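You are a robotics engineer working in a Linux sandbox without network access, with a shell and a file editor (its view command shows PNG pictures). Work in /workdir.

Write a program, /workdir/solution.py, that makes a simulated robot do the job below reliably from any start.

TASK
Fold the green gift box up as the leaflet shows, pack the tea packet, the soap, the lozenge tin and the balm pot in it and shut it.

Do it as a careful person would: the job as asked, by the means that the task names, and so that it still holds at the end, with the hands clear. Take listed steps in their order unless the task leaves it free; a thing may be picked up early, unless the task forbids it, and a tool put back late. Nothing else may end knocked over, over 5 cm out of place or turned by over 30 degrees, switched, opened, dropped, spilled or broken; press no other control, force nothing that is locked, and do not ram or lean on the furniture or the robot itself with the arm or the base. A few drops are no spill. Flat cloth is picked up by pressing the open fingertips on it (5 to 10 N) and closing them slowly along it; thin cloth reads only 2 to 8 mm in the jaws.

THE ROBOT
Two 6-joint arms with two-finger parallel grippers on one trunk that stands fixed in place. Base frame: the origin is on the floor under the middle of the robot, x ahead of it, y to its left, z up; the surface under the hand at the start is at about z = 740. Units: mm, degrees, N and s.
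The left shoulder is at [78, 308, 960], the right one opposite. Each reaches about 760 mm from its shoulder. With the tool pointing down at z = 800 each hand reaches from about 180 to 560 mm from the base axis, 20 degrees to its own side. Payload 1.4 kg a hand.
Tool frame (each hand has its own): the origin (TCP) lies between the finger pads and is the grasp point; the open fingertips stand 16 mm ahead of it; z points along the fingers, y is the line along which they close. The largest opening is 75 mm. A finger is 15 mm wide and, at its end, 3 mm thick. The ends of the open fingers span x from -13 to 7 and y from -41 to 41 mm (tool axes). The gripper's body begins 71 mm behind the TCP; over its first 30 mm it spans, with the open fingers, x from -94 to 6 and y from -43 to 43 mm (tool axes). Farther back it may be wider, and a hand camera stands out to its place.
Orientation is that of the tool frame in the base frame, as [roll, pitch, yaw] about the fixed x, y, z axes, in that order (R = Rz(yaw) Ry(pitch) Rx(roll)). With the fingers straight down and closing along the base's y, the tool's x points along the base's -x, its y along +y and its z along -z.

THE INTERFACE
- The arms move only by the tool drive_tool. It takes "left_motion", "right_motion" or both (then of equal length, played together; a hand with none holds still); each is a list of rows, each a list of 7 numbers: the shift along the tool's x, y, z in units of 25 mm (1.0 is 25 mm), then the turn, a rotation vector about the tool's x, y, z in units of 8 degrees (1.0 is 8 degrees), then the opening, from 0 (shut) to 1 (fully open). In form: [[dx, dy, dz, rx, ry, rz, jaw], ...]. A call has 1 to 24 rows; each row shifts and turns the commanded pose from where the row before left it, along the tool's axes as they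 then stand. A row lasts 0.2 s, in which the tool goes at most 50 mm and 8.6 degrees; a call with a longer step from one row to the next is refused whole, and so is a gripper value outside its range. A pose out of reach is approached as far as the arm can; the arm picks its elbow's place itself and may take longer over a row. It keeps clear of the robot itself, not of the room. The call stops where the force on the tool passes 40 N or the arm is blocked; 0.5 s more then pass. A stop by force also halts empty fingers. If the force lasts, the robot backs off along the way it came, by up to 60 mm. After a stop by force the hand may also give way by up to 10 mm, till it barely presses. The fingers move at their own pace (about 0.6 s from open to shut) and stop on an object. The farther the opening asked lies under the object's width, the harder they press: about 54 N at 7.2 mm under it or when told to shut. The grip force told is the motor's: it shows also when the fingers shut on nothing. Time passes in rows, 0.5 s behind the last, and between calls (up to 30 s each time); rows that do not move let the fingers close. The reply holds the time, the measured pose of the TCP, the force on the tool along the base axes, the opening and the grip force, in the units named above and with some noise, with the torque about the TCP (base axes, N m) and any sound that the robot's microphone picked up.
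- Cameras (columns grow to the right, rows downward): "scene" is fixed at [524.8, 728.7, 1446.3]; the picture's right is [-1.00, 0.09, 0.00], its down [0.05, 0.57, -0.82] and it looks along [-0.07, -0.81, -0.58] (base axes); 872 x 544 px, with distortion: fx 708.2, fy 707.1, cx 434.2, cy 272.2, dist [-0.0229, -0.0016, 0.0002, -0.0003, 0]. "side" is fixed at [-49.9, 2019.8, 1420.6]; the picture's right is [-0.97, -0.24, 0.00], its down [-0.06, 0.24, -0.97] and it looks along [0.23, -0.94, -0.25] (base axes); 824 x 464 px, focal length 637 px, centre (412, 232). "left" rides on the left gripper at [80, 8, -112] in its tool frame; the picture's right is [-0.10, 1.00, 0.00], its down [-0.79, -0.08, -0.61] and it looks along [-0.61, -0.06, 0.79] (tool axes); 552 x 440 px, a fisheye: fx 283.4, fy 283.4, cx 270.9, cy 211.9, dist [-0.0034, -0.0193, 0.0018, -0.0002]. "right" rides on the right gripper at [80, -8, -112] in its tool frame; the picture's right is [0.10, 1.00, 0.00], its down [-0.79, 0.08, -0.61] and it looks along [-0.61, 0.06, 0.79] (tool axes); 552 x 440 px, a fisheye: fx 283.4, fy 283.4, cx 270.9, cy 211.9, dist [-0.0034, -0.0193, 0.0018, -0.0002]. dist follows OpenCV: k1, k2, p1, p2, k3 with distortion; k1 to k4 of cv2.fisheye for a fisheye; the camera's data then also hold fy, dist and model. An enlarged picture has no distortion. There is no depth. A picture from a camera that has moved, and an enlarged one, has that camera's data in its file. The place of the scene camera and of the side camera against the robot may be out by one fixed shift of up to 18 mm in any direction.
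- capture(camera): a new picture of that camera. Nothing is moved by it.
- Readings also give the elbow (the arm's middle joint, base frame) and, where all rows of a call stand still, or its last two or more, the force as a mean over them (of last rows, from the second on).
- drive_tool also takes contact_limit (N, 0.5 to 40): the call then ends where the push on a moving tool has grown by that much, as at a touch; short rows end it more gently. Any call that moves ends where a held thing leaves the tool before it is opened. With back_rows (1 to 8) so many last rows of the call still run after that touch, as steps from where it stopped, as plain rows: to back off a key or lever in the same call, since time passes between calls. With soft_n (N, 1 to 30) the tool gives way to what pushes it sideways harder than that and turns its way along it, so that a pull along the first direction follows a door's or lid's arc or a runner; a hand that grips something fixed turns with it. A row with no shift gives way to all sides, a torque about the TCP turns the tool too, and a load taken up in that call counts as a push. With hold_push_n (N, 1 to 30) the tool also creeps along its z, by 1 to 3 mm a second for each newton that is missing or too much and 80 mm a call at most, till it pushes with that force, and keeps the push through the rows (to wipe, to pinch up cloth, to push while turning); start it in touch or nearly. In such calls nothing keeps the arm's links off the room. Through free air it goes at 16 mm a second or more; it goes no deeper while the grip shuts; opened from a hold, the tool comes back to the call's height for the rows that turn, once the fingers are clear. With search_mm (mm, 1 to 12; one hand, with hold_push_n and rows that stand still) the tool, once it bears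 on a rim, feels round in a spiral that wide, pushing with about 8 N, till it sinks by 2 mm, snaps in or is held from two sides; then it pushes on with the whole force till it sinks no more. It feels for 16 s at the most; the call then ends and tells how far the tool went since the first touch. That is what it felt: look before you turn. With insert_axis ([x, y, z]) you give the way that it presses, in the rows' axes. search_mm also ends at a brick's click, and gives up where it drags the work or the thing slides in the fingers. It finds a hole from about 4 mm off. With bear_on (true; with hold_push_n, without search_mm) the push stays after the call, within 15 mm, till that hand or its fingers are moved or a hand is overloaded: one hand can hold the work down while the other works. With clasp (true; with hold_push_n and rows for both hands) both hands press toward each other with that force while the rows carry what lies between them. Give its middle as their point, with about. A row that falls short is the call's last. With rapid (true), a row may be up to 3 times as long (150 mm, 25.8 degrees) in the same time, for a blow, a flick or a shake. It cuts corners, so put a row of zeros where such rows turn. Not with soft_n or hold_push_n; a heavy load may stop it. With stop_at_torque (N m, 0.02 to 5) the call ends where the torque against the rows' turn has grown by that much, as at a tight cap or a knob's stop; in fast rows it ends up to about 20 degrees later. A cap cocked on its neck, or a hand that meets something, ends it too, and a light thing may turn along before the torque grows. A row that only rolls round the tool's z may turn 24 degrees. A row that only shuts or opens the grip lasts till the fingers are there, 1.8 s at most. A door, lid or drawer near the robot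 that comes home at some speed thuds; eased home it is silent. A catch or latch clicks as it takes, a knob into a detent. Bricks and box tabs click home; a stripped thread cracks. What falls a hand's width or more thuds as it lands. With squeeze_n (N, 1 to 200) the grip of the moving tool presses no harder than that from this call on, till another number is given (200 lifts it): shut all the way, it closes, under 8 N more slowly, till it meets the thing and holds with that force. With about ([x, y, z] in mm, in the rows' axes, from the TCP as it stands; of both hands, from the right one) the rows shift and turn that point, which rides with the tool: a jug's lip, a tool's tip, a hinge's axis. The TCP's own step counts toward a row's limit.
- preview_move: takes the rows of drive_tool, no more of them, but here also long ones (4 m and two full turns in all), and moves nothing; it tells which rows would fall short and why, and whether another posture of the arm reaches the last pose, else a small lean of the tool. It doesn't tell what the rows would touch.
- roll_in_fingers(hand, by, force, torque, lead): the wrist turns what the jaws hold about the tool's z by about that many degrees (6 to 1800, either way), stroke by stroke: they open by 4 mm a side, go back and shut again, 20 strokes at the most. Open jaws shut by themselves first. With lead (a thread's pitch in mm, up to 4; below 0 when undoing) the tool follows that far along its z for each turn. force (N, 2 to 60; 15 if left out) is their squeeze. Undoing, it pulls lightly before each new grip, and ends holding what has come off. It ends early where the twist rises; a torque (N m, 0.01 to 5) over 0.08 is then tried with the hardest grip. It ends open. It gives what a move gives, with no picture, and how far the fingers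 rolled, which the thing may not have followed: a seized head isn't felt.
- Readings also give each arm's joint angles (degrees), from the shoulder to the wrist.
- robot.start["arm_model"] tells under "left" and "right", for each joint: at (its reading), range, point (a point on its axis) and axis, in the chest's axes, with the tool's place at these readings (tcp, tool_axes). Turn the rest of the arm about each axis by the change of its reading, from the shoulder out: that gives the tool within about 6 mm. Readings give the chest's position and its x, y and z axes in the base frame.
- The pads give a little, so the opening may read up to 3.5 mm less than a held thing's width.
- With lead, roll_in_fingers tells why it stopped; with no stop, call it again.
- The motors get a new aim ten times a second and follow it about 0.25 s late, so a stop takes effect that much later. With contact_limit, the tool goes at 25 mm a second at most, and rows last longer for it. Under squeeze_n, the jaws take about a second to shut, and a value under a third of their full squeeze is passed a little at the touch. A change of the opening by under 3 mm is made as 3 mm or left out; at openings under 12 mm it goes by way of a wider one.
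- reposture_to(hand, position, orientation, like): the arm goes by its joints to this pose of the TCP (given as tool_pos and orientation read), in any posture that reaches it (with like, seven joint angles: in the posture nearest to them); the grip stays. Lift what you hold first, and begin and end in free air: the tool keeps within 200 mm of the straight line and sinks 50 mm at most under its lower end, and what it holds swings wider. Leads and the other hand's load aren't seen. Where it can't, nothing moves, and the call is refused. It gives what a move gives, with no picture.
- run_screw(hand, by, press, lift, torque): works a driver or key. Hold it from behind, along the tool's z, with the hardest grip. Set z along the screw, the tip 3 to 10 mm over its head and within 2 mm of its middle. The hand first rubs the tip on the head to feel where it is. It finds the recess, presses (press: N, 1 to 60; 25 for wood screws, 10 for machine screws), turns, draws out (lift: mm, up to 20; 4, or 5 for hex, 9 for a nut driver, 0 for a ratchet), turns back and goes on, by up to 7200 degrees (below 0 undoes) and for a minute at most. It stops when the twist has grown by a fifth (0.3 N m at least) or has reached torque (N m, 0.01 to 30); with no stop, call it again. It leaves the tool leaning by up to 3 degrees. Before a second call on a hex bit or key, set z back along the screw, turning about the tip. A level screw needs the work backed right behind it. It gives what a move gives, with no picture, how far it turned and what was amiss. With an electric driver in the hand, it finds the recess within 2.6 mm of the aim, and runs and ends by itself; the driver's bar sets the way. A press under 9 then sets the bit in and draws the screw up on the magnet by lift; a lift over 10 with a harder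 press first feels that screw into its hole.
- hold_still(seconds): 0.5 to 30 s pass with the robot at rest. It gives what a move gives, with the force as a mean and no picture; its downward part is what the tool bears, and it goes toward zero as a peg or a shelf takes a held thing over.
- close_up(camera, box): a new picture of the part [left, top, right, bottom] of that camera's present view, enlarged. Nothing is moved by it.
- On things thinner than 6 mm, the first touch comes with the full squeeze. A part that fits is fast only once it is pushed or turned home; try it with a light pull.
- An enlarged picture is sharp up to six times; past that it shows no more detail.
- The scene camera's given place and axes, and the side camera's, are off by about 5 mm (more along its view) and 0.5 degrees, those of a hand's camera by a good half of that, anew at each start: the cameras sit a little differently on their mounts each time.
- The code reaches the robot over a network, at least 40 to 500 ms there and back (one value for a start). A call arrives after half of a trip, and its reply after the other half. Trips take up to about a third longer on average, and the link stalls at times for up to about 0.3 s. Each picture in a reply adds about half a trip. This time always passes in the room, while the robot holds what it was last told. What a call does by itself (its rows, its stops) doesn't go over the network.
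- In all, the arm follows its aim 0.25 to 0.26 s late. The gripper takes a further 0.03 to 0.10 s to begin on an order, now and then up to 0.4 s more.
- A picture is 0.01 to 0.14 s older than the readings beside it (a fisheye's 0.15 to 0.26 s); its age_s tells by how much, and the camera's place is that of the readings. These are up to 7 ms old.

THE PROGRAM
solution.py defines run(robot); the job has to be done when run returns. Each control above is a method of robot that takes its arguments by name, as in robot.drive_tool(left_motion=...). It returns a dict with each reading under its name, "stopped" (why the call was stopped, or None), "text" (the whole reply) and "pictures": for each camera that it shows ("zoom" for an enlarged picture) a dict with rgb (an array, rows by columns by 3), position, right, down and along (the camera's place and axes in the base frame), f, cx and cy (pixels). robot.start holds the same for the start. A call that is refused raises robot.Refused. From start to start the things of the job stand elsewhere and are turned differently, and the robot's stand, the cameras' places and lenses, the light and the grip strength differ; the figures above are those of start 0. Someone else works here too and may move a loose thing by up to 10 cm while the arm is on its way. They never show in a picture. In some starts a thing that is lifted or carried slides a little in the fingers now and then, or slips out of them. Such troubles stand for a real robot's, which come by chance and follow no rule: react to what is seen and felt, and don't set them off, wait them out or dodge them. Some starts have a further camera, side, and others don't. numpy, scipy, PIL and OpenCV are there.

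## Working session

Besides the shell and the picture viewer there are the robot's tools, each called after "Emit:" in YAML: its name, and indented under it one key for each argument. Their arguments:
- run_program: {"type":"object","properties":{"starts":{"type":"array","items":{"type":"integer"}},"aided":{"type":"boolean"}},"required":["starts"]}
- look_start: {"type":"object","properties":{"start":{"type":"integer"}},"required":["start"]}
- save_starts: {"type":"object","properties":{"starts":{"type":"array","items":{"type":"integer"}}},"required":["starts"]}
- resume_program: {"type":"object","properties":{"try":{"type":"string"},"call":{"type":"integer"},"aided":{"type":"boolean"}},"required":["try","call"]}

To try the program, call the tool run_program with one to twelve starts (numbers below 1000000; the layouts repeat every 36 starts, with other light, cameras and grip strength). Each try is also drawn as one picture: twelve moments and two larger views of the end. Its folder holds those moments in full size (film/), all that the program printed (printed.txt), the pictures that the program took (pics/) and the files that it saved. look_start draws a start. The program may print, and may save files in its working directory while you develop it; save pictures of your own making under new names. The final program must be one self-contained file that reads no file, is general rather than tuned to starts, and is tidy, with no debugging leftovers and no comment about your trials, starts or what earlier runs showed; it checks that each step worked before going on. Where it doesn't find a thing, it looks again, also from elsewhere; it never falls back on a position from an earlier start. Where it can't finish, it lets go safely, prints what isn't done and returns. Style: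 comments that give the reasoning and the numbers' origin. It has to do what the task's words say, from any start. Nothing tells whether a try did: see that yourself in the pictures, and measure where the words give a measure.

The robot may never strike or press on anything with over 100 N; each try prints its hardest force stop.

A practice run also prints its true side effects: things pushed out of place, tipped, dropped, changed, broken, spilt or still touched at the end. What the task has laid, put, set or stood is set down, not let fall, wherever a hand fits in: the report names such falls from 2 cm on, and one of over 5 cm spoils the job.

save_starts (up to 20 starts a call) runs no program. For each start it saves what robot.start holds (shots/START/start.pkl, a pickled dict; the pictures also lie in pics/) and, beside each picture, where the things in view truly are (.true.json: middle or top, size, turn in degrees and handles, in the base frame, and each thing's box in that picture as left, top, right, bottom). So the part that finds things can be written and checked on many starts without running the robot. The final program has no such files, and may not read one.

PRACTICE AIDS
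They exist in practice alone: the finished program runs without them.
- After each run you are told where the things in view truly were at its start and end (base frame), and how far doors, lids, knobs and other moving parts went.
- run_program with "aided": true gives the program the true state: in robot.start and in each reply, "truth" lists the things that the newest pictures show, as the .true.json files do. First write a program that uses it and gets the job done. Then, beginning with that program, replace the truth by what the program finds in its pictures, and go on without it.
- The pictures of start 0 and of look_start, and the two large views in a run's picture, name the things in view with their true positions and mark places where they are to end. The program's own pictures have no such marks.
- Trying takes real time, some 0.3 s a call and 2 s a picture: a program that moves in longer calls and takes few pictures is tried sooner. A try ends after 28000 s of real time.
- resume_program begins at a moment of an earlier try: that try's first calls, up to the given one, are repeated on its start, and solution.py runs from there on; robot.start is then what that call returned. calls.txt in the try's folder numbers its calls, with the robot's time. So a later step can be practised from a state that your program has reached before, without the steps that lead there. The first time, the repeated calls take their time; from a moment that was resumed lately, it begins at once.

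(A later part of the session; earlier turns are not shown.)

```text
truly, parts that move: green gift box right side turns from 90 (shut) to 0 (open) degrees: 0 at the start, 0 to 141.3 on the way, 89.8 at the end; green gift box front wall turns from 90 (shut) to 0 (open) degrees: -0 at the start, -0.2 to 103.6 on the way, 89.5 at the end; green gift box back wall turns from 90 (shut) to 0 (open) degrees: -0 at the start, -0.5 to 90.6 on the way, 87.6 at the end; green gift box right front ear turns from 90 (shut) to 0 (open) degrees: -0 at the start, -11.3 to 156.6 on the way, 89.6 at the end; green gift box wall top turns from 90 (shut) to 0 (open) degrees: -0 at the start, -0 to 86.4 on the way, 81.9 at the end; green gift box right back ear turns from 90 (shut) to 0 (open) degrees: 0 at the start, -11.3 to 160 on the way, 89.4 at the end; green gift box left side turns from 90 (shut) to 0 (open) degrees: 0 at the start, 0 to 143.1 on the way, 90.4 at the end; green gift box inner wall turns from 90 (shut) to 0 (open) degrees: -0 at the start, -0 to 108.6 on the way, 97.2 at the end

start 164: the program ran to its end; ended at 1241 s after 798 calls; force stops 0; side effects: none; picture: runs/087_start164/film.png
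truly, at the start (base frame, mm): green gift box middle [286.0, -210.0, 741.0], turned -178.0 degrees; tea packet middle [242.0, 127.0, 758.0], turned -115.0 degrees; green gift box inside top [286.0, -212.0, 742.0], turned -178.0 degrees; soap middle [285.0, 213.0, 758.0], turned -115.0 degrees; lozenge tin middle [360.0, 175.0, 757.0], turned -115.0 degrees; balm pot middle [317.0, 90.0, 757.0], turned -117.0 degrees; green gift box wall top middle [282.0, -83.0, 741.0], turned to -0.0 degrees (shut 90.0, open 0.0); green gift box front wall middle [283.0, -110.0, 741.0], turned to -0.0 degrees (shut 90.0, open 0.0); green gift box inner wall middle [282.0, -56.0, 741.0], turned to -0.0 degrees (shut 90.0, open 0.0); goods board middle [301.0, 151.0, 744.0], turned -117.0 degrees; green gift box left front ear middle [393.0, -105.0, 741.0], turned to -0.0 degrees (shut 90.0, open 0.0); green gift box left side middle [397.0, -207.0, 741.0], turned to 0.0 degrees (shut 90.0, open 0.0); yellow t-shirt middle [532.0, 212.0, 774.0], its own corners (two of the hem, then the upper outer ends) [[471.0, 215.0, 742.0], [529.0, 215.0, 741.0], [557.0, 116.0, 741.0], [495.0, 286.0, 741.0]], the middle of its top edge [614.0, 190.0, 742.0], 19% lying open; green gift box right front ear middle [173.0, -111.0, 741.0], turned to -0.0 degrees (shut 90.0, open 0.0); green gift box right side middle [175.0, -213.0, 741.0], turned to 0.0 degrees (shut 90.0, open 0.0); green gift box back wall middle [289.0, -310.0, 741.0], turned to -0.0 degrees (shut 90.0, open 0.0)
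truly, at the end (base frame, mm): green gift box middle [312.0, -76.0, 741.0], turned -170.0 degrees; tea packet middle [297.0, -108.0, 752.0], turned 11.0 degrees; green gift box inside top [312.0, -77.0, 742.0], turned -170.0 degrees; soap middle [344.0, -44.0, 752.0], turned 10.0 degrees; lozenge tin middle [276.0, -50.0, 751.0], turned 10.0 degrees; balm pot middle [356.0, -98.0, 752.0], turned -168.0 degrees; goods board middle [301.0, 151.0, 744.0], turned -117.0 degrees; leaflet middle [571.0, -319.0, 873.0], turned -90.0 degrees; yellow t-shirt middle [532.0, 212.0, 774.0], its own corners (two of the hem, then the upper outer ends) [[471.0, 215.0, 742.0], [529.0, 215.0, 741.0], [557.0, 116.0, 741.0], [495.0, 286.0, 741.0]], the middle of its top edge [614.0, 190.0, 742.0], 19% lying open; green gift box right back ear middle [266.0, -158.0, 765.0], turned to 89.4 degrees (shut 90.0, open 0.0); green gift box back wall middle [326.0, -151.0, 766.0], turned to 87.6 degrees (shut 90.0, open 0.0); green gift box left back ear middle [384.0, -137.0, 765.0], turned to 89.4 degrees (shut 90.0, open 0.0); green gift box lid middle [313.0, -82.0, 787.0], turned to 94.9 degrees (shut 90.0, open 0.0); green gift box right lid wing middle [234.0, -94.0, 768.0], turned to 96.9 degrees (shut 90.0, open 0.0); green gift box right side middle [227.0, -91.0, 766.0], turned to 89.7 degrees (shut 90.0, open 0.0); green gift box wall top middle [299.0, -4.0, 790.0], turned to 83.0 degrees (shut 90.0, open 0.0)
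truly, parts that move: green gift box wall top turns from 90 (shut) to 0 (open) degrees: -0 at the start, -0 to 90.1 on the way, 83 at the end; green gift box front wall turns from 90 (shut) to 0 (open) degrees: -0 at the start, -0.1 to 90.6 on the way, 89.5 at the end; green gift box inner wall turns from 90 (shut) to 0 (open) degrees: -0 at the start, -0 to 106.6 on the way, 96.1 at the end; green gift box left front ear turns from 90 (shut) to 0 (open) degrees: -0 at the start, -12.1 to 161.7 on the way, 89.6 at the end; green gift box left side turns from 90 (shut) to 0 (open) degrees: 0 at the start, 0 to 143.9 on the way, 89.9 at the end; green gift box right front ear turns from 90 (shut) to 0 (open) degrees: -0 at the start, -20.3 to 159.6 on the way, 89.6 at the end; green gift box right side turns from 90 (shut) to 0 (open) degrees: 0 at the start, 0 to 144.8 on the way, 89.7 at the end; green gift box back wall turns from 90 (shut) to 0 (open) degrees: -0 at the start, -0.4 to 90.6 on the way, 87.6 at the end

start 176: the program ran to its end; ended at 1353 s after 814 calls; force stops 0; side effects: none; picture: runs/087_start176/film.png
truly, at the start (base frame, mm): green gift box middle [309.0, -162.0, 741.0], turned 110.0 degrees; tea packet middle [485.0, 75.0, 758.0], turned -139.0 degrees; green gift box inside top [307.0, -163.0, 742.0], turned 110.0 degrees; soap middle [560.0, 135.0, 758.0], turned -139.0 degrees; lozenge tin middle [612.0, 69.0, 757.0], turned -139.0 degrees; balm pot middle [538.0, 9.0, 757.0], turned -141.0 degrees; green gift box right side middle [270.0, -58.0, 741.0], turned to 0.0 degrees (shut 90.0, open 0.0); green gift box front wall middle [403.0, -128.0, 741.0], turned to -0.0 degrees (shut 90.0, open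 0.0); green gift box back wall middle [215.0, -197.0, 741.0], turned to -0.0 degrees (shut 90.0, open 0.0); green gift box wall top middle [428.0, -118.0, 741.0], turned to -0.0 degrees (shut 90.0, open 0.0); green gift box right front ear middle [366.0, -23.0, 741.0], turned to -0.0 degrees (shut 90.0, open 0.0); green gift box right back ear middle [177.0, -93.0, 741.0], turned to 0.0 degrees (shut 90.0, open 0.0); green gift box left side middle [347.0, -266.0, 741.0], turned to 0.0 degrees (shut 90.0, open 0.0); green gift box inner wall middle [453.0, -109.0, 741.0], turned to -0.0 degrees (shut 90.0, open 0.0); green gift box left front ear middle [443.0, -231.0, 741.0], turned to -0.0 degrees (shut 90.0, open 0.0); green gift box left back ear middle [254.0, -300.0, 741.0], turned to 0.0 degrees (shut 90.0, open 0.0)
truly, at the end (base frame, mm): green gift box middle [322.0, -15.0, 741.0], turned -176.0 degrees; tea packet middle [301.0, -47.0, 752.0], turned 4.0 degrees; green gift box inside top [322.0, -16.0, 742.0], turned -176.0 degrees; soap middle [358.0, 13.0, 752.0], turned 4.0 degrees; lozenge tin middle [286.0, 10.0, 751.0], turned -176.0 degrees; balm pot middle [364.0, -43.0, 752.0], turned -170.0 degrees; leaflet middle [477.0, -428.0, 873.0], turned -148.0 degrees; green gift box wall top middle [317.0, 58.0, 790.0], turned to 84.1 degrees (shut 90.0, open 0.0); green gift box front wall middle [316.0, 61.0, 766.0], turned to 89.4 degrees (shut 90.0, open 0.0); green gift box inner wall middle [317.0, 55.0, 766.0], turned to 95.1 degrees (shut 90.0, open 0.0); green gift box right front ear middle [260.0, 54.0, 766.0], turned to 89.6 degrees (shut 90.0, open 0.0); green gift box left front ear middle [374.0, 62.0, 766.0], turned to 89.6 degrees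 (shut 90.0, open 0.0); green gift box lid flap middle [317.0, 51.0, 763.0], turned to 84.8 degrees (shut 90.0, open 0.0); green gift box right back ear middle [268.0, -92.0, 765.0], turned to 89.4 degrees (shut 90.0, open 0.0); green gift box back wall middle [328.0, -91.0, 766.0], turned to 87.6 degrees (shut 90.0, open 0.0); green gift box left back ear middle [387.0, -83.0, 765.0], turned to 89.4 degrees (shut 90.0, open 0.0)
truly, parts that move: green gift box right side turns from 90 (shut) to 0 (open) degrees: 0 at the start, 0 to 143.4 on the way, 89.8 at the end; green gift box front wall turns from 90 (shut) to 0 (open) degrees: -0 at the start, -0.1 to 90.6 on the way, 89.4 at the end; green gift box back wall turns from 90 (shut) to 0 (open) degrees: -0 at the start, -0.6 to 90.6 on the way, 87.6 at the end; green gift box wall top turns from 90 (shut) to 0 (open) degrees: -0 at the start, -0 to 101.6 on the way, 84.1 at the end; green gift box right front ear turns from 90 (shut) to 0 (open) degrees: -0 at the start, -17.1 to 159.3 on the way, 89.6 at the end; green gift box right back ear turns from 90 (shut) to 0 (open) degrees: 0 at the start, -17 to 159.9 on the way, 89.4 at the end; green gift box left side turns from 90 (shut) to 0 (open) degrees: 0 at the start, 0 to 145.9 on the way, 89.8 at the end; green gift box inner wall turns from 90 (shut) to 0 (open) degrees: -0 at the start, -0 to 106.6 on the way, 95.1 at the end

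start 92: the program ran to its end; ended at 776 s after 488 calls; force stops 1, the hardest at 44 N; side effects: none; picture: runs/087_start92/film.png
truly, at the start (base frame, mm): green gift box middle [286.0, -210.0, 741.0], turned -178.0 degrees; tea packet middle [242.0, 127.0, 758.0], turned -115.0 degrees; green gift box inside top [286.0, -212.0, 742.0], turned -178.0 degrees; soap middle [285.0, 213.0, 758.0], turned -115.0 degrees; lozenge tin middle [360.0, 175.0, 757.0], turned -115.0 degrees; balm pot middle [317.0, 90.0, 757.0], turned -117.0 degrees; green gift box front wall middle [283.0, -110.0, 741.0], turned to -0.0 degrees (shut 90.0, open 0.0); green gift box wall top middle [282.0, -83.0, 741.0], turned to -0.0 degrees (shut 90.0, open 0.0); green gift box inner wall middle [282.0, -56.0, 741.0], turned to -0.0 degrees (shut 90.0, open 0.0); green gift box left front ear middle [393.0, -105.0, 741.0], turned to -0.0 degrees (shut 90.0, open 0.0); green gift box left side middle [397.0, -207.0, 741.0], turned to 0.0 degrees (shut 90.0, open 0.0); green gift box right front ear middle [173.0, -111.0, 741.0], turned to -0.0 degrees (shut 90.0, open 0.0); green gift box right side middle [175.0, -213.0, 741.0], turned to 0.0 degrees (shut 90.0, open 0.0); goods board middle [301.0, 151.0, 744.0], turned -117.0 degrees; green gift box back wall middle [289.0, -310.0, 741.0], turned to -0.0 degrees (shut 90.0, open 0.0); green gift box left back ear middle [399.0, -306.0, 741.0], turned to 0.0 degrees (shut 90.0, open 0.0)
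truly, at the end (base frame, mm): green gift box middle [266.0, -583.0, 741.0], turned 140.0 degrees; tea packet middle [242.0, 127.0, 758.0], turned -115.0 degrees; green gift box inside top [265.0, -584.0, 743.0], turned 140.0 degrees; soap middle [285.0, 213.0, 758.0], turned -115.0 degrees; lozenge tin middle [360.0, 175.0, 757.0], turned -115.0 degrees; balm pot middle [317.0, 90.0, 757.0], turned -117.0 degrees; green gift box inner wall middle [337.0, -499.0, 782.0], turned to 45.7 degrees (shut 90.0, open 0.0); green gift box wall top middle [345.0, -489.0, 759.0], turned to 58.9 degrees (shut 90.0, open 0.0); green gift box right front ear middle [263.0, -487.0, 772.0], turned to 91.1 degrees (shut 90.0, open 0.0); green gift box left front ear middle [361.0, -569.0, 772.0], turned to 91.8 degrees (shut 90.0, open 0.0); green gift box front wall middle [330.0, -507.0, 749.0], turned to 18.3 degrees (shut 90.0, open 0.0); green gift box left side middle [337.0, -642.0, 765.0], turned to 76.2 degrees (shut 90.0, open 0.0); green gift box right side middle [195.0, -524.0, 765.0], turned to 75.5 degrees (shut 90.0, open 0.0); green gift box right back ear middle [169.0, -595.0, 771.0], turned to 92.8 degrees (shut 90.0, open 0.0); green gift box left back ear middle [271.0, -681.0, 771.0], turned to 92.4 degrees (shut 90.0, open 0.0); green gift box back wall middle [202.0, -660.0, 741.0], turned to -0.0 degrees (shut 90.0, open 0.0)
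truly, parts that move: green gift box front wall turns from 90 (shut) to 0 (open) degrees: -0 at the start, -0.1 to 43.3 on the way, 18.3 at the end; green gift box wall top turns from 90 (shut) to 0 (open) degrees: -0 at the start, -0.2 to 102.9 on the way, 58.9 at the end; green gift box inner wall turns from 90 (shut) to 0 (open) degrees: -0 at the start, -0 to 105.4 on the way, 45.7 at the end; green gift box left front ear turns from 90 (shut) to 0 (open) degrees: -0 at the start, -14.2 to 162.6 on the way, 91.8 at the end; green gift box left side turns from 90 (shut) to 0 (open) degrees: 0 at the start, 0 to 144.9 on the way, 76.2 at the end; green gift box right front ear turns from 90 (shut) to 0 (open) degrees: -0 at the start, -14.3 to 161 on the way, 91.1 at the end; green gift box right side turns from 90 (shut) to 0 (open) degrees: 0 at the start, 0 to 142.8 on the way, 75.5 at the end; green gift box back wall turns from 90 (shut) to 0 (open) degrees: -0 at the start, -0.4 to 0.3 on the way, -0 at the end

start 113: the program ran to its end; ended at 1171 s after 698 calls; force stops 0; side effects: none; picture: runs/087_start113/film.png
truly, at the start (base frame, mm): green gift box middle [458.0, -284.0, 741.0], turned 144.0 degrees; tea packet middle [437.0, -7.0, 758.0], turned -94.0 degrees; green gift box inside top [457.0, -285.0, 742.0], turned 144.0 degrees; soap middle [448.0, 88.0, 758.0], turned -94.0 degrees; lozenge tin middle [532.0, 79.0, 757.0], turned -94.0 degrees; balm pot middle [521.0, -16.0, 757.0], turned -96.0 degrees; green gift box right side middle [369.0, -219.0, 741.0], turned to 0.0 degrees (shut 90.0, open 0.0); green gift box right back ear middle [310.0, -299.0, 741.0], turned to 0.0 degrees (shut 90.0, open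 0.0); green gift box right front ear middle [429.0, -137.0, 741.0], turned to -0.0 degrees (shut 90.0, open 0.0); green gift box back wall middle [399.0, -365.0, 741.0], turned to -0.0 degrees (shut 90.0, open 0.0); green gift box right lid wing middle [259.0, -385.0, 741.0], turned to 0.0 degrees (shut 90.0, open 0.0); green gift box front wall middle [517.0, -203.0, 741.0], turned to -0.0 degrees (shut 90.0, open 0.0); green gift box wall top middle [533.0, -181.0, 741.0], turned to -0.0 degrees (shut 90.0, open 0.0); green gift box lid middle [343.0, -442.0, 741.0], turned to 0.0 degrees (shut 90.0, open 0.0); green gift box inner wall middle [549.0, -160.0, 741.0], turned to -0.0 degrees (shut 90.0, open 0.0); green gift box left side middle [547.0, -349.0, 741.0], turned to 0.0 degrees (shut 90.0, open 0.0)
truly, at the end (base frame, mm): green gift box middle [373.0, -174.0, 741.0], turned -176.0 degrees; tea packet middle [351.0, -209.0, 752.0], turned -176.0 degrees; green gift box inside top [373.0, -175.0, 742.0], turned -176.0 degrees; soap middle [403.0, -151.0, 752.0], turned -176.0 degrees; lozenge tin middle [330.0, -150.0, 751.0], turned 4.0 degrees; balm pot middle [412.0, -207.0, 752.0], turned -121.0 degrees; green gift box right back ear middle [318.0, -251.0, 765.0], turned to 89.6 degrees (shut 90.0, open 0.0); green gift box back wall middle [378.0, -250.0, 766.0], turned to 87.6 degrees (shut 90.0, open 0.0); green gift box left back ear middle [438.0, -242.0, 766.0], turned to 90.0 degrees (shut 90.0, open 0.0); green gift box right lid wing middle [293.0, -183.0, 768.0], turned to 96.9 degrees (shut 90.0, open 0.0); green gift box lid middle [373.0, -180.0, 787.0], turned to 94.5 degrees (shut 90.0, open 0.0); green gift box right side middle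 [287.0, -180.0, 766.0], turned to 90.0 degrees (shut 90.0, open 0.0); green gift box left lid wing middle [453.0, -172.0, 768.0], turned to 96.3 degrees (shut 90.0, open 0.0); green gift box left side middle [459.0, -167.0, 766.0], turned to 89.6 degrees (shut 90.0, open 0.0); green gift box wall top middle [367.0, -101.0, 790.0], turned to 83.4 degrees (shut 90.0, open 0.0); green gift box right front ear middle [311.0, -105.0, 765.0], turned to 89.6 degrees (shut 90.0, open 0.0)
truly, parts that move: green gift box right side turns from 90 (shut) to 0 (open) degrees: 0 at the start, 0 to 142.1 on the way, 90 at the end; green gift box right back ear turns from 90 (shut) to 0 (open) degrees: 0 at the start, -13 to 160.2 on the way, 89.6 at the end; green gift box right front ear turns from 90 (shut) to 0 (open) degrees: -0 at the start, -13 to 159.1 on the way, 89.6 at the end; green gift box back wall turns from 90 (shut) to 0 (open) degrees: -0 at the start, -0.9 to 90.5 on the way, 87.6 at the end; green gift box right lid wing turns from 90 (shut) to 0 (open) degrees: 0 at the start, 0 to 172 on the way, 96.9 at the end; green gift box front wall turns from 90 (shut) to 0 (open) degrees: -0 at the start, -0.1 to 90.6 on the way, 89.5 at the end; green gift box wall top turns from 90 (shut) to 0 (open) degrees: -0 at the start, -0 to 102.8 on the way, 83.4 at the end; green gift box lid turns from 90 (shut) to 0 (open) degrees: 0 at the start, -1.1 to 94.5 on the way, 94.5 at the end

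start 114: the program ran to its end; ended at 1232 s after 789 calls; force stops 0; side effects: none; picture: runs/087_start114/film.png
truly, at the start (base frame, mm): green gift box middle [497.0, -212.0, 741.0], turned 171.0 degrees; tea packet middle [379.0, 76.0, 758.0], turned -97.0 degrees; green gift box inside top [497.0, -214.0, 742.0], turned 171.0 degrees; soap middle [395.0, 170.0, 758.0], turned -97.0 degrees; lozenge tin middle [478.0, 156.0, 757.0], turned -97.0 degrees; balm pot middle [462.0, 62.0, 757.0], turned -99.0 degrees; green gift box right side middle [388.0, -195.0, 741.0], turned to 0.0 degrees (shut 90.0, open 0.0); green gift box right back ear middle [372.0, -293.0, 741.0], turned to 0.0 degrees (shut 90.0, open 0.0); green gift box right front ear middle [404.0, -94.0, 741.0], turned to -0.0 degrees (shut 90.0, open 0.0); green gift box back wall middle [481.0, -311.0, 741.0], turned to -0.0 degrees (shut 90.0, open 0.0); green gift box front wall middle [513.0, -113.0, 741.0], turned to -0.0 degrees (shut 90.0, open 0.0); green gift box right lid wing middle [365.0, -392.0, 741.0], turned to 0.0 degrees (shut 90.0, open 0.0); green gift box wall top middle [517.0, -87.0, 741.0], turned to -0.0 degrees (shut 90.0, open 0.0); green gift box inner wall middle [521.0, -60.0, 741.0], turned to -0.0 degrees (shut 90.0, open 0.0); green gift box lid middle [466.0, -405.0, 741.0], turned to 0.0 degrees (shut 90.0, open 0.0); green gift box left side middle [606.0, -230.0, 741.0], turned to 0.0 degrees (shut 90.0, open 0.0)
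truly, at the end (base frame, mm): green gift box middle [422.0, -145.0, 741.0], turned -169.0 degrees; tea packet middle [407.0, -180.0, 752.0], turned -169.0 degrees; green gift box inside top [423.0, -147.0, 742.0], turned -169.0 degrees; soap middle [453.0, -117.0, 752.0], turned -170.0 degrees; lozenge tin middle [381.0, -126.0, 751.0], turned 11.0 degrees; balm pot middle [465.0, -171.0, 752.0], turned -126.0 degrees; green gift box right back ear middle [377.0, -227.0, 765.0], turned to 93.2 degrees (shut 90.0, open 0.0); green gift box back wall middle [437.0, -221.0, 766.0], turned to 87.9 degrees (shut 90.0, open 0.0); green gift box right lid wing middle [344.0, -164.0, 769.0], turned to 96.4 degrees (shut 90.0, open 0.0); green gift box right side middle [337.0, -162.0, 766.0], turned to 89.6 degrees (shut 90.0, open 0.0); green gift box lid middle [423.0, -151.0, 788.0], turned to 93.8 degrees (shut 90.0, open 0.0); green gift box left back ear middle [494.0, -205.0, 765.0], turned to 91.9 degrees (shut 90.0, open 0.0); goods board middle [429.0, 116.0, 744.0], turned -99.0 degrees; green gift box right front ear middle [353.0, -84.0, 766.0], turned to 89.6 degrees (shut 90.0, open 0.0); green gift box left lid wing middle [502.0, -134.0, 769.0], turned to 96.3 degrees (shut 90.0, open 0.0); green gift box wall top middle [409.0, -74.0, 790.0], turned to 81.5 degrees (shut 90.0, open 0.0)
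truly, parts that move: green gift box right side turns from 90 (shut) to 0 (open) degrees: 0 at the start, 0 to 143.8 on the way, 89.6 at the end; green gift box right back ear turns from 90 (shut) to 0 (open) degrees: 0 at the start, -17.9 to 161 on the way, 93.2 at the end; green gift box right front ear turns from 90 (shut) to 0 (open) degrees: -0 at the start, -17.9 to 160.8 on the way, 89.6 at the end; green gift box back wall turns from 90 (shut) to 0 (open) degrees: -0 at the start, -0.5 to 90.6 on the way, 87.9 at the end; green gift box front wall turns from 90 (shut) to 0 (open) degrees: -0 at the start, -0.2 to 103.4 on the way, 89.5 at the end; green gift box right lid wing turns from 90 (shut) to 0 (open) degrees: 0 at the start, 0 to 172 on the way, 96.4 at the end; green gift box wall top turns from 90 (shut) to 0 (open) degrees: -0 at the start, -0 to 94.4 on the way, 81.5 at the end; green gift box inner wall turns from 90 (shut) to 0 (open) degrees: -0 at the start, -0 to 109 on the way, 97.6 at the end

start 115: the program ran to its end; ended at 1174 s after 639 calls; force stops 0; side effects: none; picture: runs/087_start115/film.png
truly, at the start (base frame, mm): green gift box middle [490.0, -160.0, 741.0], turned -152.0 degrees; tea packet middle [423.0, 85.0, 758.0], turned -77.0 degrees; green gift box inside top [491.0, -161.0, 742.0], turned -152.0 degrees; soap middle [406.0, 179.0, 758.0], turned -77.0 degrees; lozenge tin middle [488.0, 195.0, 757.0], turned -77.0 degrees; balm pot middle [506.0, 100.0, 757.0], turned -79.0 degrees; green gift box right front ear middle [345.0, -122.0, 741.0], turned to -0.0 degrees (shut 90.0, open 0.0); green gift box wall top middle [430.0, -48.0, 741.0], turned to -0.0 degrees (shut 90.0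, open 0.0); green gift box inner wall middle [418.0, -24.0, 741.0], turned to -0.0 degrees (shut 90.0, open 0.0); green gift box front wall middle [443.0, -72.0, 741.0], turned to -0.0 degrees (shut 90.0, open 0.0); green gift box right side middle [392.0, -212.0, 741.0], turned to 0.0 degrees (shut 90.0, open 0.0); goods board middle [456.0, 140.0, 744.0], turned -79.0 degrees; green gift box left front ear middle [540.0, -18.0, 741.0], turned to -0.0 degrees (shut 90.0, open 0.0); green gift box right back ear middle [439.0, -300.0, 741.0], turned to 0.0 degrees (shut 90.0, open 0.0); green gift box back wall middle [537.0, -248.0, 741.0], turned to -0.0 degrees (shut 90.0, open 0.0); green gift box left side middle [588.0, -108.0, 741.0], turned to 0.0 degrees (shut 90.0, open 0.0)
truly, at the end (base frame, mm): green gift box middle [371.0, -67.0, 741.0], turned -179.0 degrees; tea packet middle [345.0, -97.0, 752.0], turned 1.0 degrees; green gift box inside top [371.0, -69.0, 742.0], turned -179.0 degrees; green gift box right back ear middle [312.0, -141.0, 765.0], turned to 89.5 degrees (shut 90.0, open 0.0); goods board middle [456.0, 140.0, 744.0], turned -79.0 degrees; green gift box back wall middle [371.0, -144.0, 766.0], turned to 87.6 degrees (shut 90.0, open 0.0); green gift box left back ear middle [431.0, -140.0, 765.0], turned to 89.5 degrees (shut 90.0, open 0.0); green gift box wall top middle [370.0, 6.0, 790.0], turned to 84.0 degrees (shut 90.0, open 0.0); green gift box lid middle [371.0, -73.0, 787.0], turned to 94.8 degrees (shut 90.0, open 0.0); green gift box right front ear middle [313.0, 5.0, 765.0], turned to 89.6 degrees (shut 90.0, open 0.0); green gift box right lid wing middle [291.0, -72.0, 768.0], turned to 98.0 degrees (shut 90.0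, open 0.0); yellow t-shirt middle [638.0, 257.0, 774.0], its own corners (two of the hem, then the upper outer ends) [[577.0, 248.0, 742.0], [634.0, 260.0, 741.0], [682.0, 168.0, 741.0], [587.0, 322.0, 741.0]], the middle of its top edge [722.0, 252.0, 742.0], 19% lying open; green gift box front wall middle [370.0, 9.0, 766.0], turned to 89.5 degrees (shut 90.0, open 0.0); green gift box right side middle [284.0, -68.0, 766.0], turned to 90.3 degrees (shut 90.0, open 0.0); green gift box inner wall middle [370.0, 3.0, 766.0], turned to 96.3 degrees (shut 90.0, open 0.0); green gift box lid flap middle [370.0, -1.0, 763.0], turned to 83.6 degrees (shut 90.0, open 0.0)
truly, parts that move: green gift box right front ear turns from 90 (shut) to 0 (open) degrees: -0 at the start, -20.3 to 160.8 on the way, 89.6 at the end; green gift box wall top turns from 90 (shut) to 0 (open) degrees: -0 at the start, -0 to 95.2 on the way, 84 at the end; green gift box inner wall turns from 90 (shut) to 0 (open) degrees: -0 at the start, -0 to 109.4 on the way, 96.3 at the end; green gift box front wall turns from 90 (shut) to 0 (open) degrees: -0 at the start, -0.1 to 90.6 on the way, 89.5 at the end; green gift box right side turns from 90 (shut) to 0 (open) degrees: 0 at the start, 0 to 145.1 on the way, 90.3 at the end; green gift box left front ear turns from 90 (shut) to 0 (open) degrees: -0 at the start, -19.2 to 162 on the way, 89.6 at the end; green gift box right back ear turns from 90 (shut) to 0 (open) degrees: 0 at the start, -20.2 to 158.7 on the way, 89.5 at the end; green gift box back wall turns from 90 (shut) to 0 (open) degrees: -0 at the start, -0.9 to 90.6 on the way, 87.6 at the end

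start 116: the program ran to its end; ended at 1233 s after 732 calls; force stops 0; side effects: none; picture: runs/087_start116/film.png
truly, at the start (base frame, mm): green gift box middle [478.0, -245.0, 741.0], turned -152.0 degrees; tea packet middle [462.0, 67.0, 758.0], turned -86.0 degrees; green gift box inside top [479.0, -247.0, 742.0], turned -152.0 degrees; soap middle [459.0, 163.0, 758.0], turned -86.0 degrees; lozenge tin middle [543.0, 166.0, 757.0], turned -86.0 degrees; balm pot middle [546.0, 70.0, 757.0], turned -88.0 degrees; green gift box right front ear middle [333.0, -207.0, 741.0], turned to -0.0 degrees (shut 90.0, open 0.0); green gift box inner wall middle [406.0, -109.0, 741.0], turned to -0.0 degrees (shut 90.0, open 0.0); green gift box wall top middle [419.0, -133.0, 741.0], turned to -0.0 degrees (shut 90.0, open 0.0); green gift box front wall middle [431.0, -157.0, 741.0], turned to -0.0 degrees (shut 90.0, open 0.0); green gift box right side middle [380.0, -297.0, 741.0], turned to -0.0 degrees (shut 90.0, open 0.0); green gift box left front ear middle [528.0, -104.0, 741.0], turned to -0.0 degrees (shut 90.0, open 0.0); green gift box right back ear middle [427.0, -385.0, 741.0], turned to 0.0 degrees (shut 90.0, open 0.0); green gift box left side middle [576.0, -194.0, 741.0], turned to 0.0 degrees (shut 90.0, open 0.0); green gift box back wall middle [525.0, -334.0, 741.0], turned to -0.0 degrees (shut 90.0, open 0.0); goods board middle [503.0, 116.0, 744.0], turned -88.0 degrees
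truly, at the end (base frame, mm): green gift box middle [421.0, -95.0, 741.0], turned -176.0 degrees; tea packet middle [391.0, -131.0, 752.0], turned -176.0 degrees; green gift box inside top [421.0, -96.0, 742.0], turned -176.0 degrees; soap middle [455.0, -68.0, 752.0], turned 4.0 degrees; lozenge tin middle [383.0, -68.0, 751.0], turned 4.0 degrees; balm pot middle [461.0, -124.0, 752.0], turned -57.0 degrees; green gift box right back ear middle [367.0, -171.0, 765.0], turned to 90.6 degrees (shut 90.0, open 0.0); green gift box back wall middle [427.0, -171.0, 766.0], turned to 87.7 degrees (shut 90.0, open 0.0); green gift box right lid wing middle [342.0, -104.0, 769.0], turned to 96.8 degrees (shut 90.0, open 0.0); green gift box left back ear middle [486.0, -162.0, 765.0], turned to 90.4 degrees (shut 90.0, open 0.0); green gift box right side middle [335.0, -101.0, 766.0], turned to 90.0 degrees (shut 90.0, open 0.0); goods board middle [503.0, 116.0, 744.0], turned -88.0 degrees; green gift box lid middle [422.0, -101.0, 788.0], turned to 94.0 degrees (shut 90.0, open 0.0); green gift box wall top middle [416.0, -22.0, 790.0], turned to 93.6 degrees (shut 90.0, open 0.0); green gift box right front ear middle [359.0, -26.0, 765.0], turned to 89.6 degrees (shut 90.0, open 0.0); green gift box left lid wing middle [501.0, -92.0, 769.0], turned to 96.8 degrees (shut 90.0, open 0.0)
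truly, parts that move: green gift box right front ear turns from 90 (shut) to 0 (open) degrees: -0 at the start, -19.5 to 161 on the way, 89.6 at the end; green gift box inner wall turns from 90 (shut) to 0 (open) degrees: -0 at the start, -0 to 108.6 on the way, 85.6 at the end; green gift box wall top turns from 90 (shut) to 0 (open) degrees: -0 at the start, -0 to 95.5 on the way, 93.6 at the end; green gift box front wall turns from 90 (shut) to 0 (open) degrees: -0 at the start, -0.1 to 106.8 on the way, 89.5 at the end; green gift box right side turns from 90 (shut) to 0 (open) degrees: -0 at the start, -0 to 144.3 on the way, 90 at the end; green gift box left front ear turns from 90 (shut) to 0 (open) degrees: -0 at the start, -18.1 to 162.8 on the way, 89.6 at the end; green gift box right back ear turns from 90 (shut) to 0 (open) degrees: 0 at the start, -19.5 to 159.8 on the way, 90.6 at the end; green gift box left side turns from 90 (shut) to 0 (open) degrees: 0 at the start, 0 to 146.3 on the way, 89.7 at the end

start 117: the program ran to its end; ended at 1081 s after 666 calls; force stops 1, the hardest at 40 N; side effects: none; picture: runs/087_start117/film.png
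truly, at the start (base frame, mm): green gift box middle [473.0, -202.0, 741.0], turned 166.0 degrees; tea packet middle [390.0, 62.0, 758.0], turned -97.0 degrees; green gift box inside top [473.0, -204.0, 742.0], turned 166.0 degrees; soap middle [405.0, 157.0, 758.0], turned -97.0 degrees; lozenge tin middle [488.0, 144.0, 757.0], turned -97.0 degrees; balm pot middle [473.0, 50.0, 757.0], turned -99.0 degrees; goods board middle [439.0, 103.0, 744.0], turned -99.0 degrees; green gift box right side middle [366.0, -175.0, 741.0], turned to 0.0 degrees (shut 90.0, open 0.0); green gift box right front ear middle [391.0, -77.0, 741.0], turned to -0.0 degrees (shut 90.0, open 0.0); green gift box right back ear middle [342.0, -272.0, 741.0], turned to 0.0 degrees (shut 90.0, open 0.0); green gift box front wall middle [498.0, -105.0, 741.0], turned to -0.0 degrees (shut 90.0, open 0.0); green gift box wall top middle [504.0, -79.0, 741.0], turned to -0.0 degrees (shut 90.0, open 0.0); green gift box back wall middle [449.0, -299.0, 741.0], turned to -0.0 degrees (shut 90.0, open 0.0); green gift box inner wall middle [511.0, -53.0, 741.0], turned to -0.0 degrees (shut 90.0, open 0.0); green gift box right lid wing middle [327.0, -370.0, 741.0], turned to 0.0 degrees (shut 90.0, open 0.0); yellow t-shirt middle [655.0, 203.0, 774.0], its own corners (two of the hem, then the upper outer ends) [[594.0, 199.0, 742.0], [651.0, 206.0, 741.0], [692.0, 111.0, 741.0], [610.0, 272.0, 741.0]], the middle of its top edge [739.0, 191.0, 742.0], 19% lying open
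truly, at the end (base frame, mm): green gift box middle [417.0, -147.0, 741.0], turned -172.0 degrees; tea packet middle [395.0, -182.0, 752.0], turned -172.0 degrees; green gift box inside top [417.0, -149.0, 742.0], turned -172.0 degrees; soap middle [453.0, -118.0, 752.0], turned -173.0 degrees; lozenge tin middle [373.0, -127.0, 751.0], turned 7.0 degrees; balm pot middle [460.0, -176.0, 752.0], turned -130.0 degrees; green gift box right back ear middle [368.0, -227.0, 765.0], turned to 89.9 degrees (shut 90.0, open 0.0); green gift box back wall middle [427.0, -223.0, 766.0], turned to 87.6 degrees (shut 90.0, open 0.0); green gift box right lid wing middle [338.0, -162.0, 769.0], turned to 97.1 degrees (shut 90.0, open 0.0); green gift box right side middle [332.0, -159.0, 766.0], turned to 90.2 degrees (shut 90.0, open 0.0); green gift box lid middle [418.0, -153.0, 787.0], turned to 94.3 degrees (shut 90.0, open 0.0); green gift box left back ear middle [485.0, -211.0, 765.0], turned to 90.2 degrees (shut 90.0, open 0.0); goods board middle [439.0, 103.0, 744.0], turned -99.0 degrees; green gift box right front ear middle [351.0, -83.0, 765.0], turned to 89.6 degrees (shut 90.0, open 0.0); green gift box left lid wing middle [497.0, -140.0, 769.0], turned to 96.1 degrees (shut 90.0, open 0.0); green gift box wall top middle [407.0, -75.0, 790.0], turned to 85.0 degrees (shut 90.0, open 0.0)
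truly, parts that move: green gift box right side turns from 90 (shut) to 0 (open) degrees: 0 at the start, 0 to 142.9 on the way, 90.2 at the end; green gift box right front ear turns from 90 (shut) to 0 (open) degrees: -0 at the start, -14.7 to 162.2 on the way, 89.6 at the end; green gift box right back ear turns from 90 (shut) to 0 (open) degrees: 0 at the start, -14.7 to 158.9 on the way, 89.9 at the end; green gift box front wall turns from 90 (shut) to 0 (open) degrees: -0 at the start, -0.1 to 90.5 on the way, 89.4 at the end; green gift box wall top turns from 90 (shut) to 0 (open) degrees: -0 at the start, -0 to 109.1 on the way, 85 at the end; green gift box back wall turns from 90 (shut) to 0 (open) degrees: -0 at the start, -0.5 to 90.5 on the way, 87.6 at the end; green gift box inner wall turns from 90 (shut) to 0 (open) degrees: -0 at the start, -0.1 to 107.2 on the way, 94.2 at the end; green gift box right lid wing turns from 90 (shut) to 0 (open) degrees: 0 at the start, 0 to 172 on the way, 97.1 at the end

start 118: the program ran to its end; ended at 1088 s after 608 calls; force stops 0; side effects: none; picture: runs/087_start118/film.png
truly, at the start (base frame, mm): green gift box middle [443.0, -295.0, 741.0], turned 154.0 degrees; tea packet middle [384.0, 31.0, 758.0], turned -104.0 degrees; green gift box inside top [442.0, -296.0, 742.0], turned 154.0 degrees; soap middle [411.0, 123.0, 758.0], turned -104.0 degrees; lozenge tin middle [491.0, 100.0, 757.0], turned -104.0 degrees; balm pot middle [465.0, 8.0, 757.0], turned -106.0 degrees; green gift box right side middle [344.0, -246.0, 741.0], turned to 0.0 degrees (shut 90.0, open 0.0); green gift box right back ear middle [300.0, -336.0, 741.0], turned to 0.0 degrees (shut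 90.0, open 0.0); green gift box right front ear middle [388.0, -155.0, 741.0], turned to -0.0 degrees (shut 90.0, open 0.0); goods board middle [438.0, 66.0, 744.0], turned -106.0 degrees; green gift box back wall middle [399.0, -385.0, 741.0], turned to -0.0 degrees (shut 90.0, open 0.0); green gift box front wall middle [487.0, -205.0, 741.0], turned to -0.0 degrees (shut 90.0, open 0.0); green gift box wall top middle [499.0, -181.0, 741.0], turned to -0.0 degrees (shut 90.0, open 0.0); green gift box right lid wing middle [265.0, -429.0, 741.0], turned to 0.0 degrees (shut 90.0, open 0.0); green gift box inner wall middle [510.0, -157.0, 741.0], turned to -0.0 degrees (shut 90.0, open 0.0); green gift box lid middle [357.0, -471.0, 741.0], turned to 0.0 degrees (shut 90.0, open 0.0)
truly, at the end (base frame, mm): green gift box middle [388.0, -155.0, 741.0], turned -179.0 degrees; tea packet middle [361.0, -190.0, 752.0], turned -180.0 degrees; green gift box inside top [388.0, -157.0, 742.0], turned -179.0 degrees; soap middle [422.0, -132.0, 752.0], turned -179.0 degrees; lozenge tin middle [350.0, -129.0, 751.0], turned -179.0 degrees; balm pot middle [428.0, -190.0, 752.0], turned -138.0 degrees; green gift box right back ear middle [330.0, -229.0, 766.0], turned to 90.6 degrees (shut 90.0, open 0.0); green gift box back wall middle [390.0, -232.0, 766.0], turned to 87.7 degrees (shut 90.0, open 0.0); green gift box left back ear middle [449.0, -227.0, 766.0], turned to 90.5 degrees (shut 90.0, open 0.0); green gift box lid middle [388.0, -161.0, 788.0], turned to 93.6 degrees (shut 90.0, open 0.0); green gift box right lid wing middle [309.0, -160.0, 770.0], turned to 97.8 degrees (shut 90.0, open 0.0); green gift box right side middle [302.0, -157.0, 766.0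], turned to 89.6 degrees (shut 90.0, open 0.0); green gift box left lid wing middle [468.0, -157.0, 770.0], turned to 97.1 degrees (shut 90.0, open 0.0); green gift box left side middle [475.0, -154.0, 766.0], turned to 89.6 degrees (shut 90.0, open 0.0); goods board middle [438.0, 66.0, 744.0], turned -106.0 degrees; green gift box wall top middle [387.0, -82.0, 790.0], turned to 84.9 degrees (shut 90.0, open 0.0)
truly, parts that move: green gift box right side turns from 90 (shut) to 0 (open) degrees: 0 at the start, 0 to 147 on the way, 89.6 at the end; green gift box right back ear turns from 90 (shut) to 0 (open) degrees: 0 at the start, -25.6 to 160.3 on the way, 90.6 at the end; green gift box right front ear turns from 90 (shut) to 0 (open) degrees: -0 at the start, -25.5 to 158.8 on the way, 89.6 at the end; green gift box back wall turns from 90 (shut) to 0 (open) degrees: -0 at the start, -0.3 to 90.5 on the way, 87.7 at the end; green gift box front wall turns from 90 (shut) to 0 (open) degrees: -0 at the start, -0.1 to 97.6 on the way, 89.4 at the end; green gift box wall top turns from 90 (shut) to 0 (open) degrees: -0 at the start, -0 to 102.5 on the way, 84.9 at the end; green gift box right lid wing turns from 90 (shut) to 0 (open) degrees: 0 at the start, 0 to 172 on the way, 97.8 at the end; green gift box inner wall turns from 90 (shut) to 0 (open) degrees: -0 at the start, -0 to 108.5 on the way, 94.3 at the end
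```

```bash
cd /workdir/src; cp -r /workdir/src /workdir/dev/src_v13; for s in 128 68 104 164 176 113 114 115 116 117 118; do echo == $s; ./l2 087.$s | grep -E "NOTE|!!|FAILED|TROUBLE" | grep -vE "heard: click|held thing left" | cut -c1-150; done; ./l2 087.92 | grep -vE " look " | tail -42 | cut -c1-170
```

```text
== 128
== 68
676 pack lozenge tin !! a finger has landed on something beside the l
== 104
1  look s FAILED 0/0 310 -175 153  PLACE [ 309.  -162.   110.1] 
6  look l FAILED 0/0 160 -180 288  PLACE [ 309.  -162.   110.2] 
472  look r FAILED 0/0 376 -93 153  ERR top:-22 inn:31 rs:-5 lfe:-6 
== 164
== 176
411  NOTE right hand row 4 (row 4: the arm would meet the robot's body; short by 17.0 mm and 3.0 degrees) J 29 23 152 -29 111 95
402 pinch fro !! a hand fell short of its way
== 113
== 114
== 115
== 116
== 117
342  NOTE stopped in row 7 (left hand):  at 40 N J 56 57 72 25 122 52
309 roll_front !! stopped in row 7 (left hand): the force on th
== 118

== 087_start92
8  NOTE right hand row 18 (row 18: the arm would meet the robot's body; short by 7.0 mm and 7.0 degrees) J -8 -15 143 37 85 7
19 room [(-3, -112), (87, 790), (177, 470), (-93, 53)]
19 pinch ls | 283 -209 182
33 pinch ls | 263 -210 184
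45 slide 267,-476,183 | 270 -355 182
45 pinch ls | 269 -356 182
73 carry 293,-465,177 | 296 -462 177
73 flatten ls | 284 -463 176
95 carry 305,-490,173 | 310 -487 173
95 pinch rs | 316 -490 172
115 pinch rs | 316 -489 172
129 flatten rs | 326 -490 172
144 fold_ear rfe | 324 -493 170
159 fold_ear lfe | 324 -494 171
172 fold_ear rbe | 319 -486 176
188 carry 294,-463,161 | 301 -461 161
188 fold_ear lbe | 305 -452 157
220  NOTE stopped in row 1 (right hand): the held thing left the tool; the commanded pose is now the measured one
212 pinch inn | 310 -463 160 inn:16
223 pinch inn | 307 -482 160 inn:28
236 pinch inn | 308 -486 160 inn:50
269  NOTE stopped in row 3 (right hand):  at 44 N J -14 20 137 2 93 6
249 crease_top !! stopped in row 3 (right hand): the force on t
276 carry 267,-518,139 | 274 -516 141 top:15 inn:58
276 crease_top | 271 -524 139 top:50 inn:55
330 carry 265,-574,141 | 273 -575 141
330 pinch fro | 267 -579 140 fro:18 top:59 inn:46
354 pinch fro | 267 -579 140
363 pinch fro | 267 -579 140
376 pinch fro | 267 -579 140
389 pinch fro | 267 -581 140
401 pinch fro | 267 -581 140 fro:19
413 pinch fro | 267 -581 140
426 pinch fro | 266 -583 140
438 pinch fro | 266 -583 140
451 pinch fro | 266 -583 140
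463 pinch fro | 266 -583 140
476 pinch fro | 266 -583 140
TROUBLE it did not come right in 12 tries
end 488 775.4 real 1799
```

```bash
cd /workdir/src; A=1 ./lg 087.92 325 402 | cut -c1-200; cat t26.py | cut -c1-400; python3 t26.py front 087.92/376 | cut -c1-400
```

```text
== 087_start92
330  look rs  218/237 265 -524 140  # top:58 inn:46 rs:84 rfe:88 rbe:95 ls:87 lfe:91 lbe:92
332  look r  95/104 265 -524 140  # top:58 inn:46 rs:85 rfe:89 rbe:94 ls:86 lfe:91 lbe:92
342  look rs  309/384 266 -576 141  ERR inn:-11 # top:57 inn:44 rs:85 rfe:89 rbe:94 ls:86 lfe:91 lbe:93
330 carry 265,-574,141 | 273 -575 141
344  look r  94/101 266 -576 141  ERR inn:-11 # top:57 inn:44 rs:85 rfe:89 rbe:94 ls:86 lfe:91 lbe:93
354  look rs  204/254 261 -581 141  # fro:17 top:57 inn:47 rs:76 rfe:90 rbe:95 ls:77 lfe:91 lbe:94
330 pinch fro | 267 -579 140 fro:18 top:59 inn:46 rs:76 rfe:91 ls:76
356  look r  116/123 261 -581 141  # fro:17 top:58 inn:48 rs:76 rfe:90 rbe:94 ls:77 lfe:91 lbe:94
363  look rs  220/250 261 -580 141  # fro:18 top:58 inn:46 rs:76 rfe:90 rbe:95 ls:77 lfe:92 lbe:94
354 pinch fro | 267 -579 140
365  look r  111/119 261 -580 141  # fro:18 top:58 inn:47 rs:76 rfe:90 rbe:95 ls:77 lfe:91 lbe:94
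376  look rs  229/263 261 -580 141  # fro:17 top:58 inn:47 rs:75 rfe:89 rbe:95 ls:77 lfe:92 lbe:94
363 pinch fro | 267 -579 140
378  look r  115/122 261 -580 141  # fro:17 top:58 inn:47 rs:76 rfe:89 rbe:95 ls:77 lfe:91 lbe:94
389  look rs  226/266 261 -581 141  # fro:17 top:58 inn:46 rs:75 rfe:89 rbe:95 ls:77 lfe:92 lbe:94
376 pinch fro | 267 -579 140
391  look r  116/124 261 -580 141  # fro:18 top:58 inn:47 rs:76 rfe:90 rbe:95 ls:77 lfe:91 lbe:94
401  look rs  208/258 261 -582 141  # fro:18 top:58 inn:46 rs:75 rfe:89 rbe:95 ls:77 lfe:92 lbe:94
389 pinch fro | 267 -581 140
401 pinch fro | 267 -581 140 fro:19
TROUBLE it did not come right in 12 tries
end 488 775.4 real 1799
# tilt that a pinch reaches from a checkpoint
from off import *
for a in sys.argv[2:]:
    run,n=a.split('/'); j=restore(pickle.load(open(f'/workdir/runs/{run.replace(".","_start")}/ck_{n}.pk','rb')),Fake(None)); w=astride(sys.argv[1],1)
    print(a,j.box.state[:3],[round(float(j.right.slack((p:=placed(j.box.pose,w(26,t,62,22))).pose,p))) for t in range(0,41,4)],j.right.posture(p.pose))
087.92/376 [ 261.4 -580.   140.8] [17, 11, 6, 2, -1, 1, 8, 16, 26, 36, 46] [-62.3  37.3 114.4  23.3  48.2 -12.5]
```

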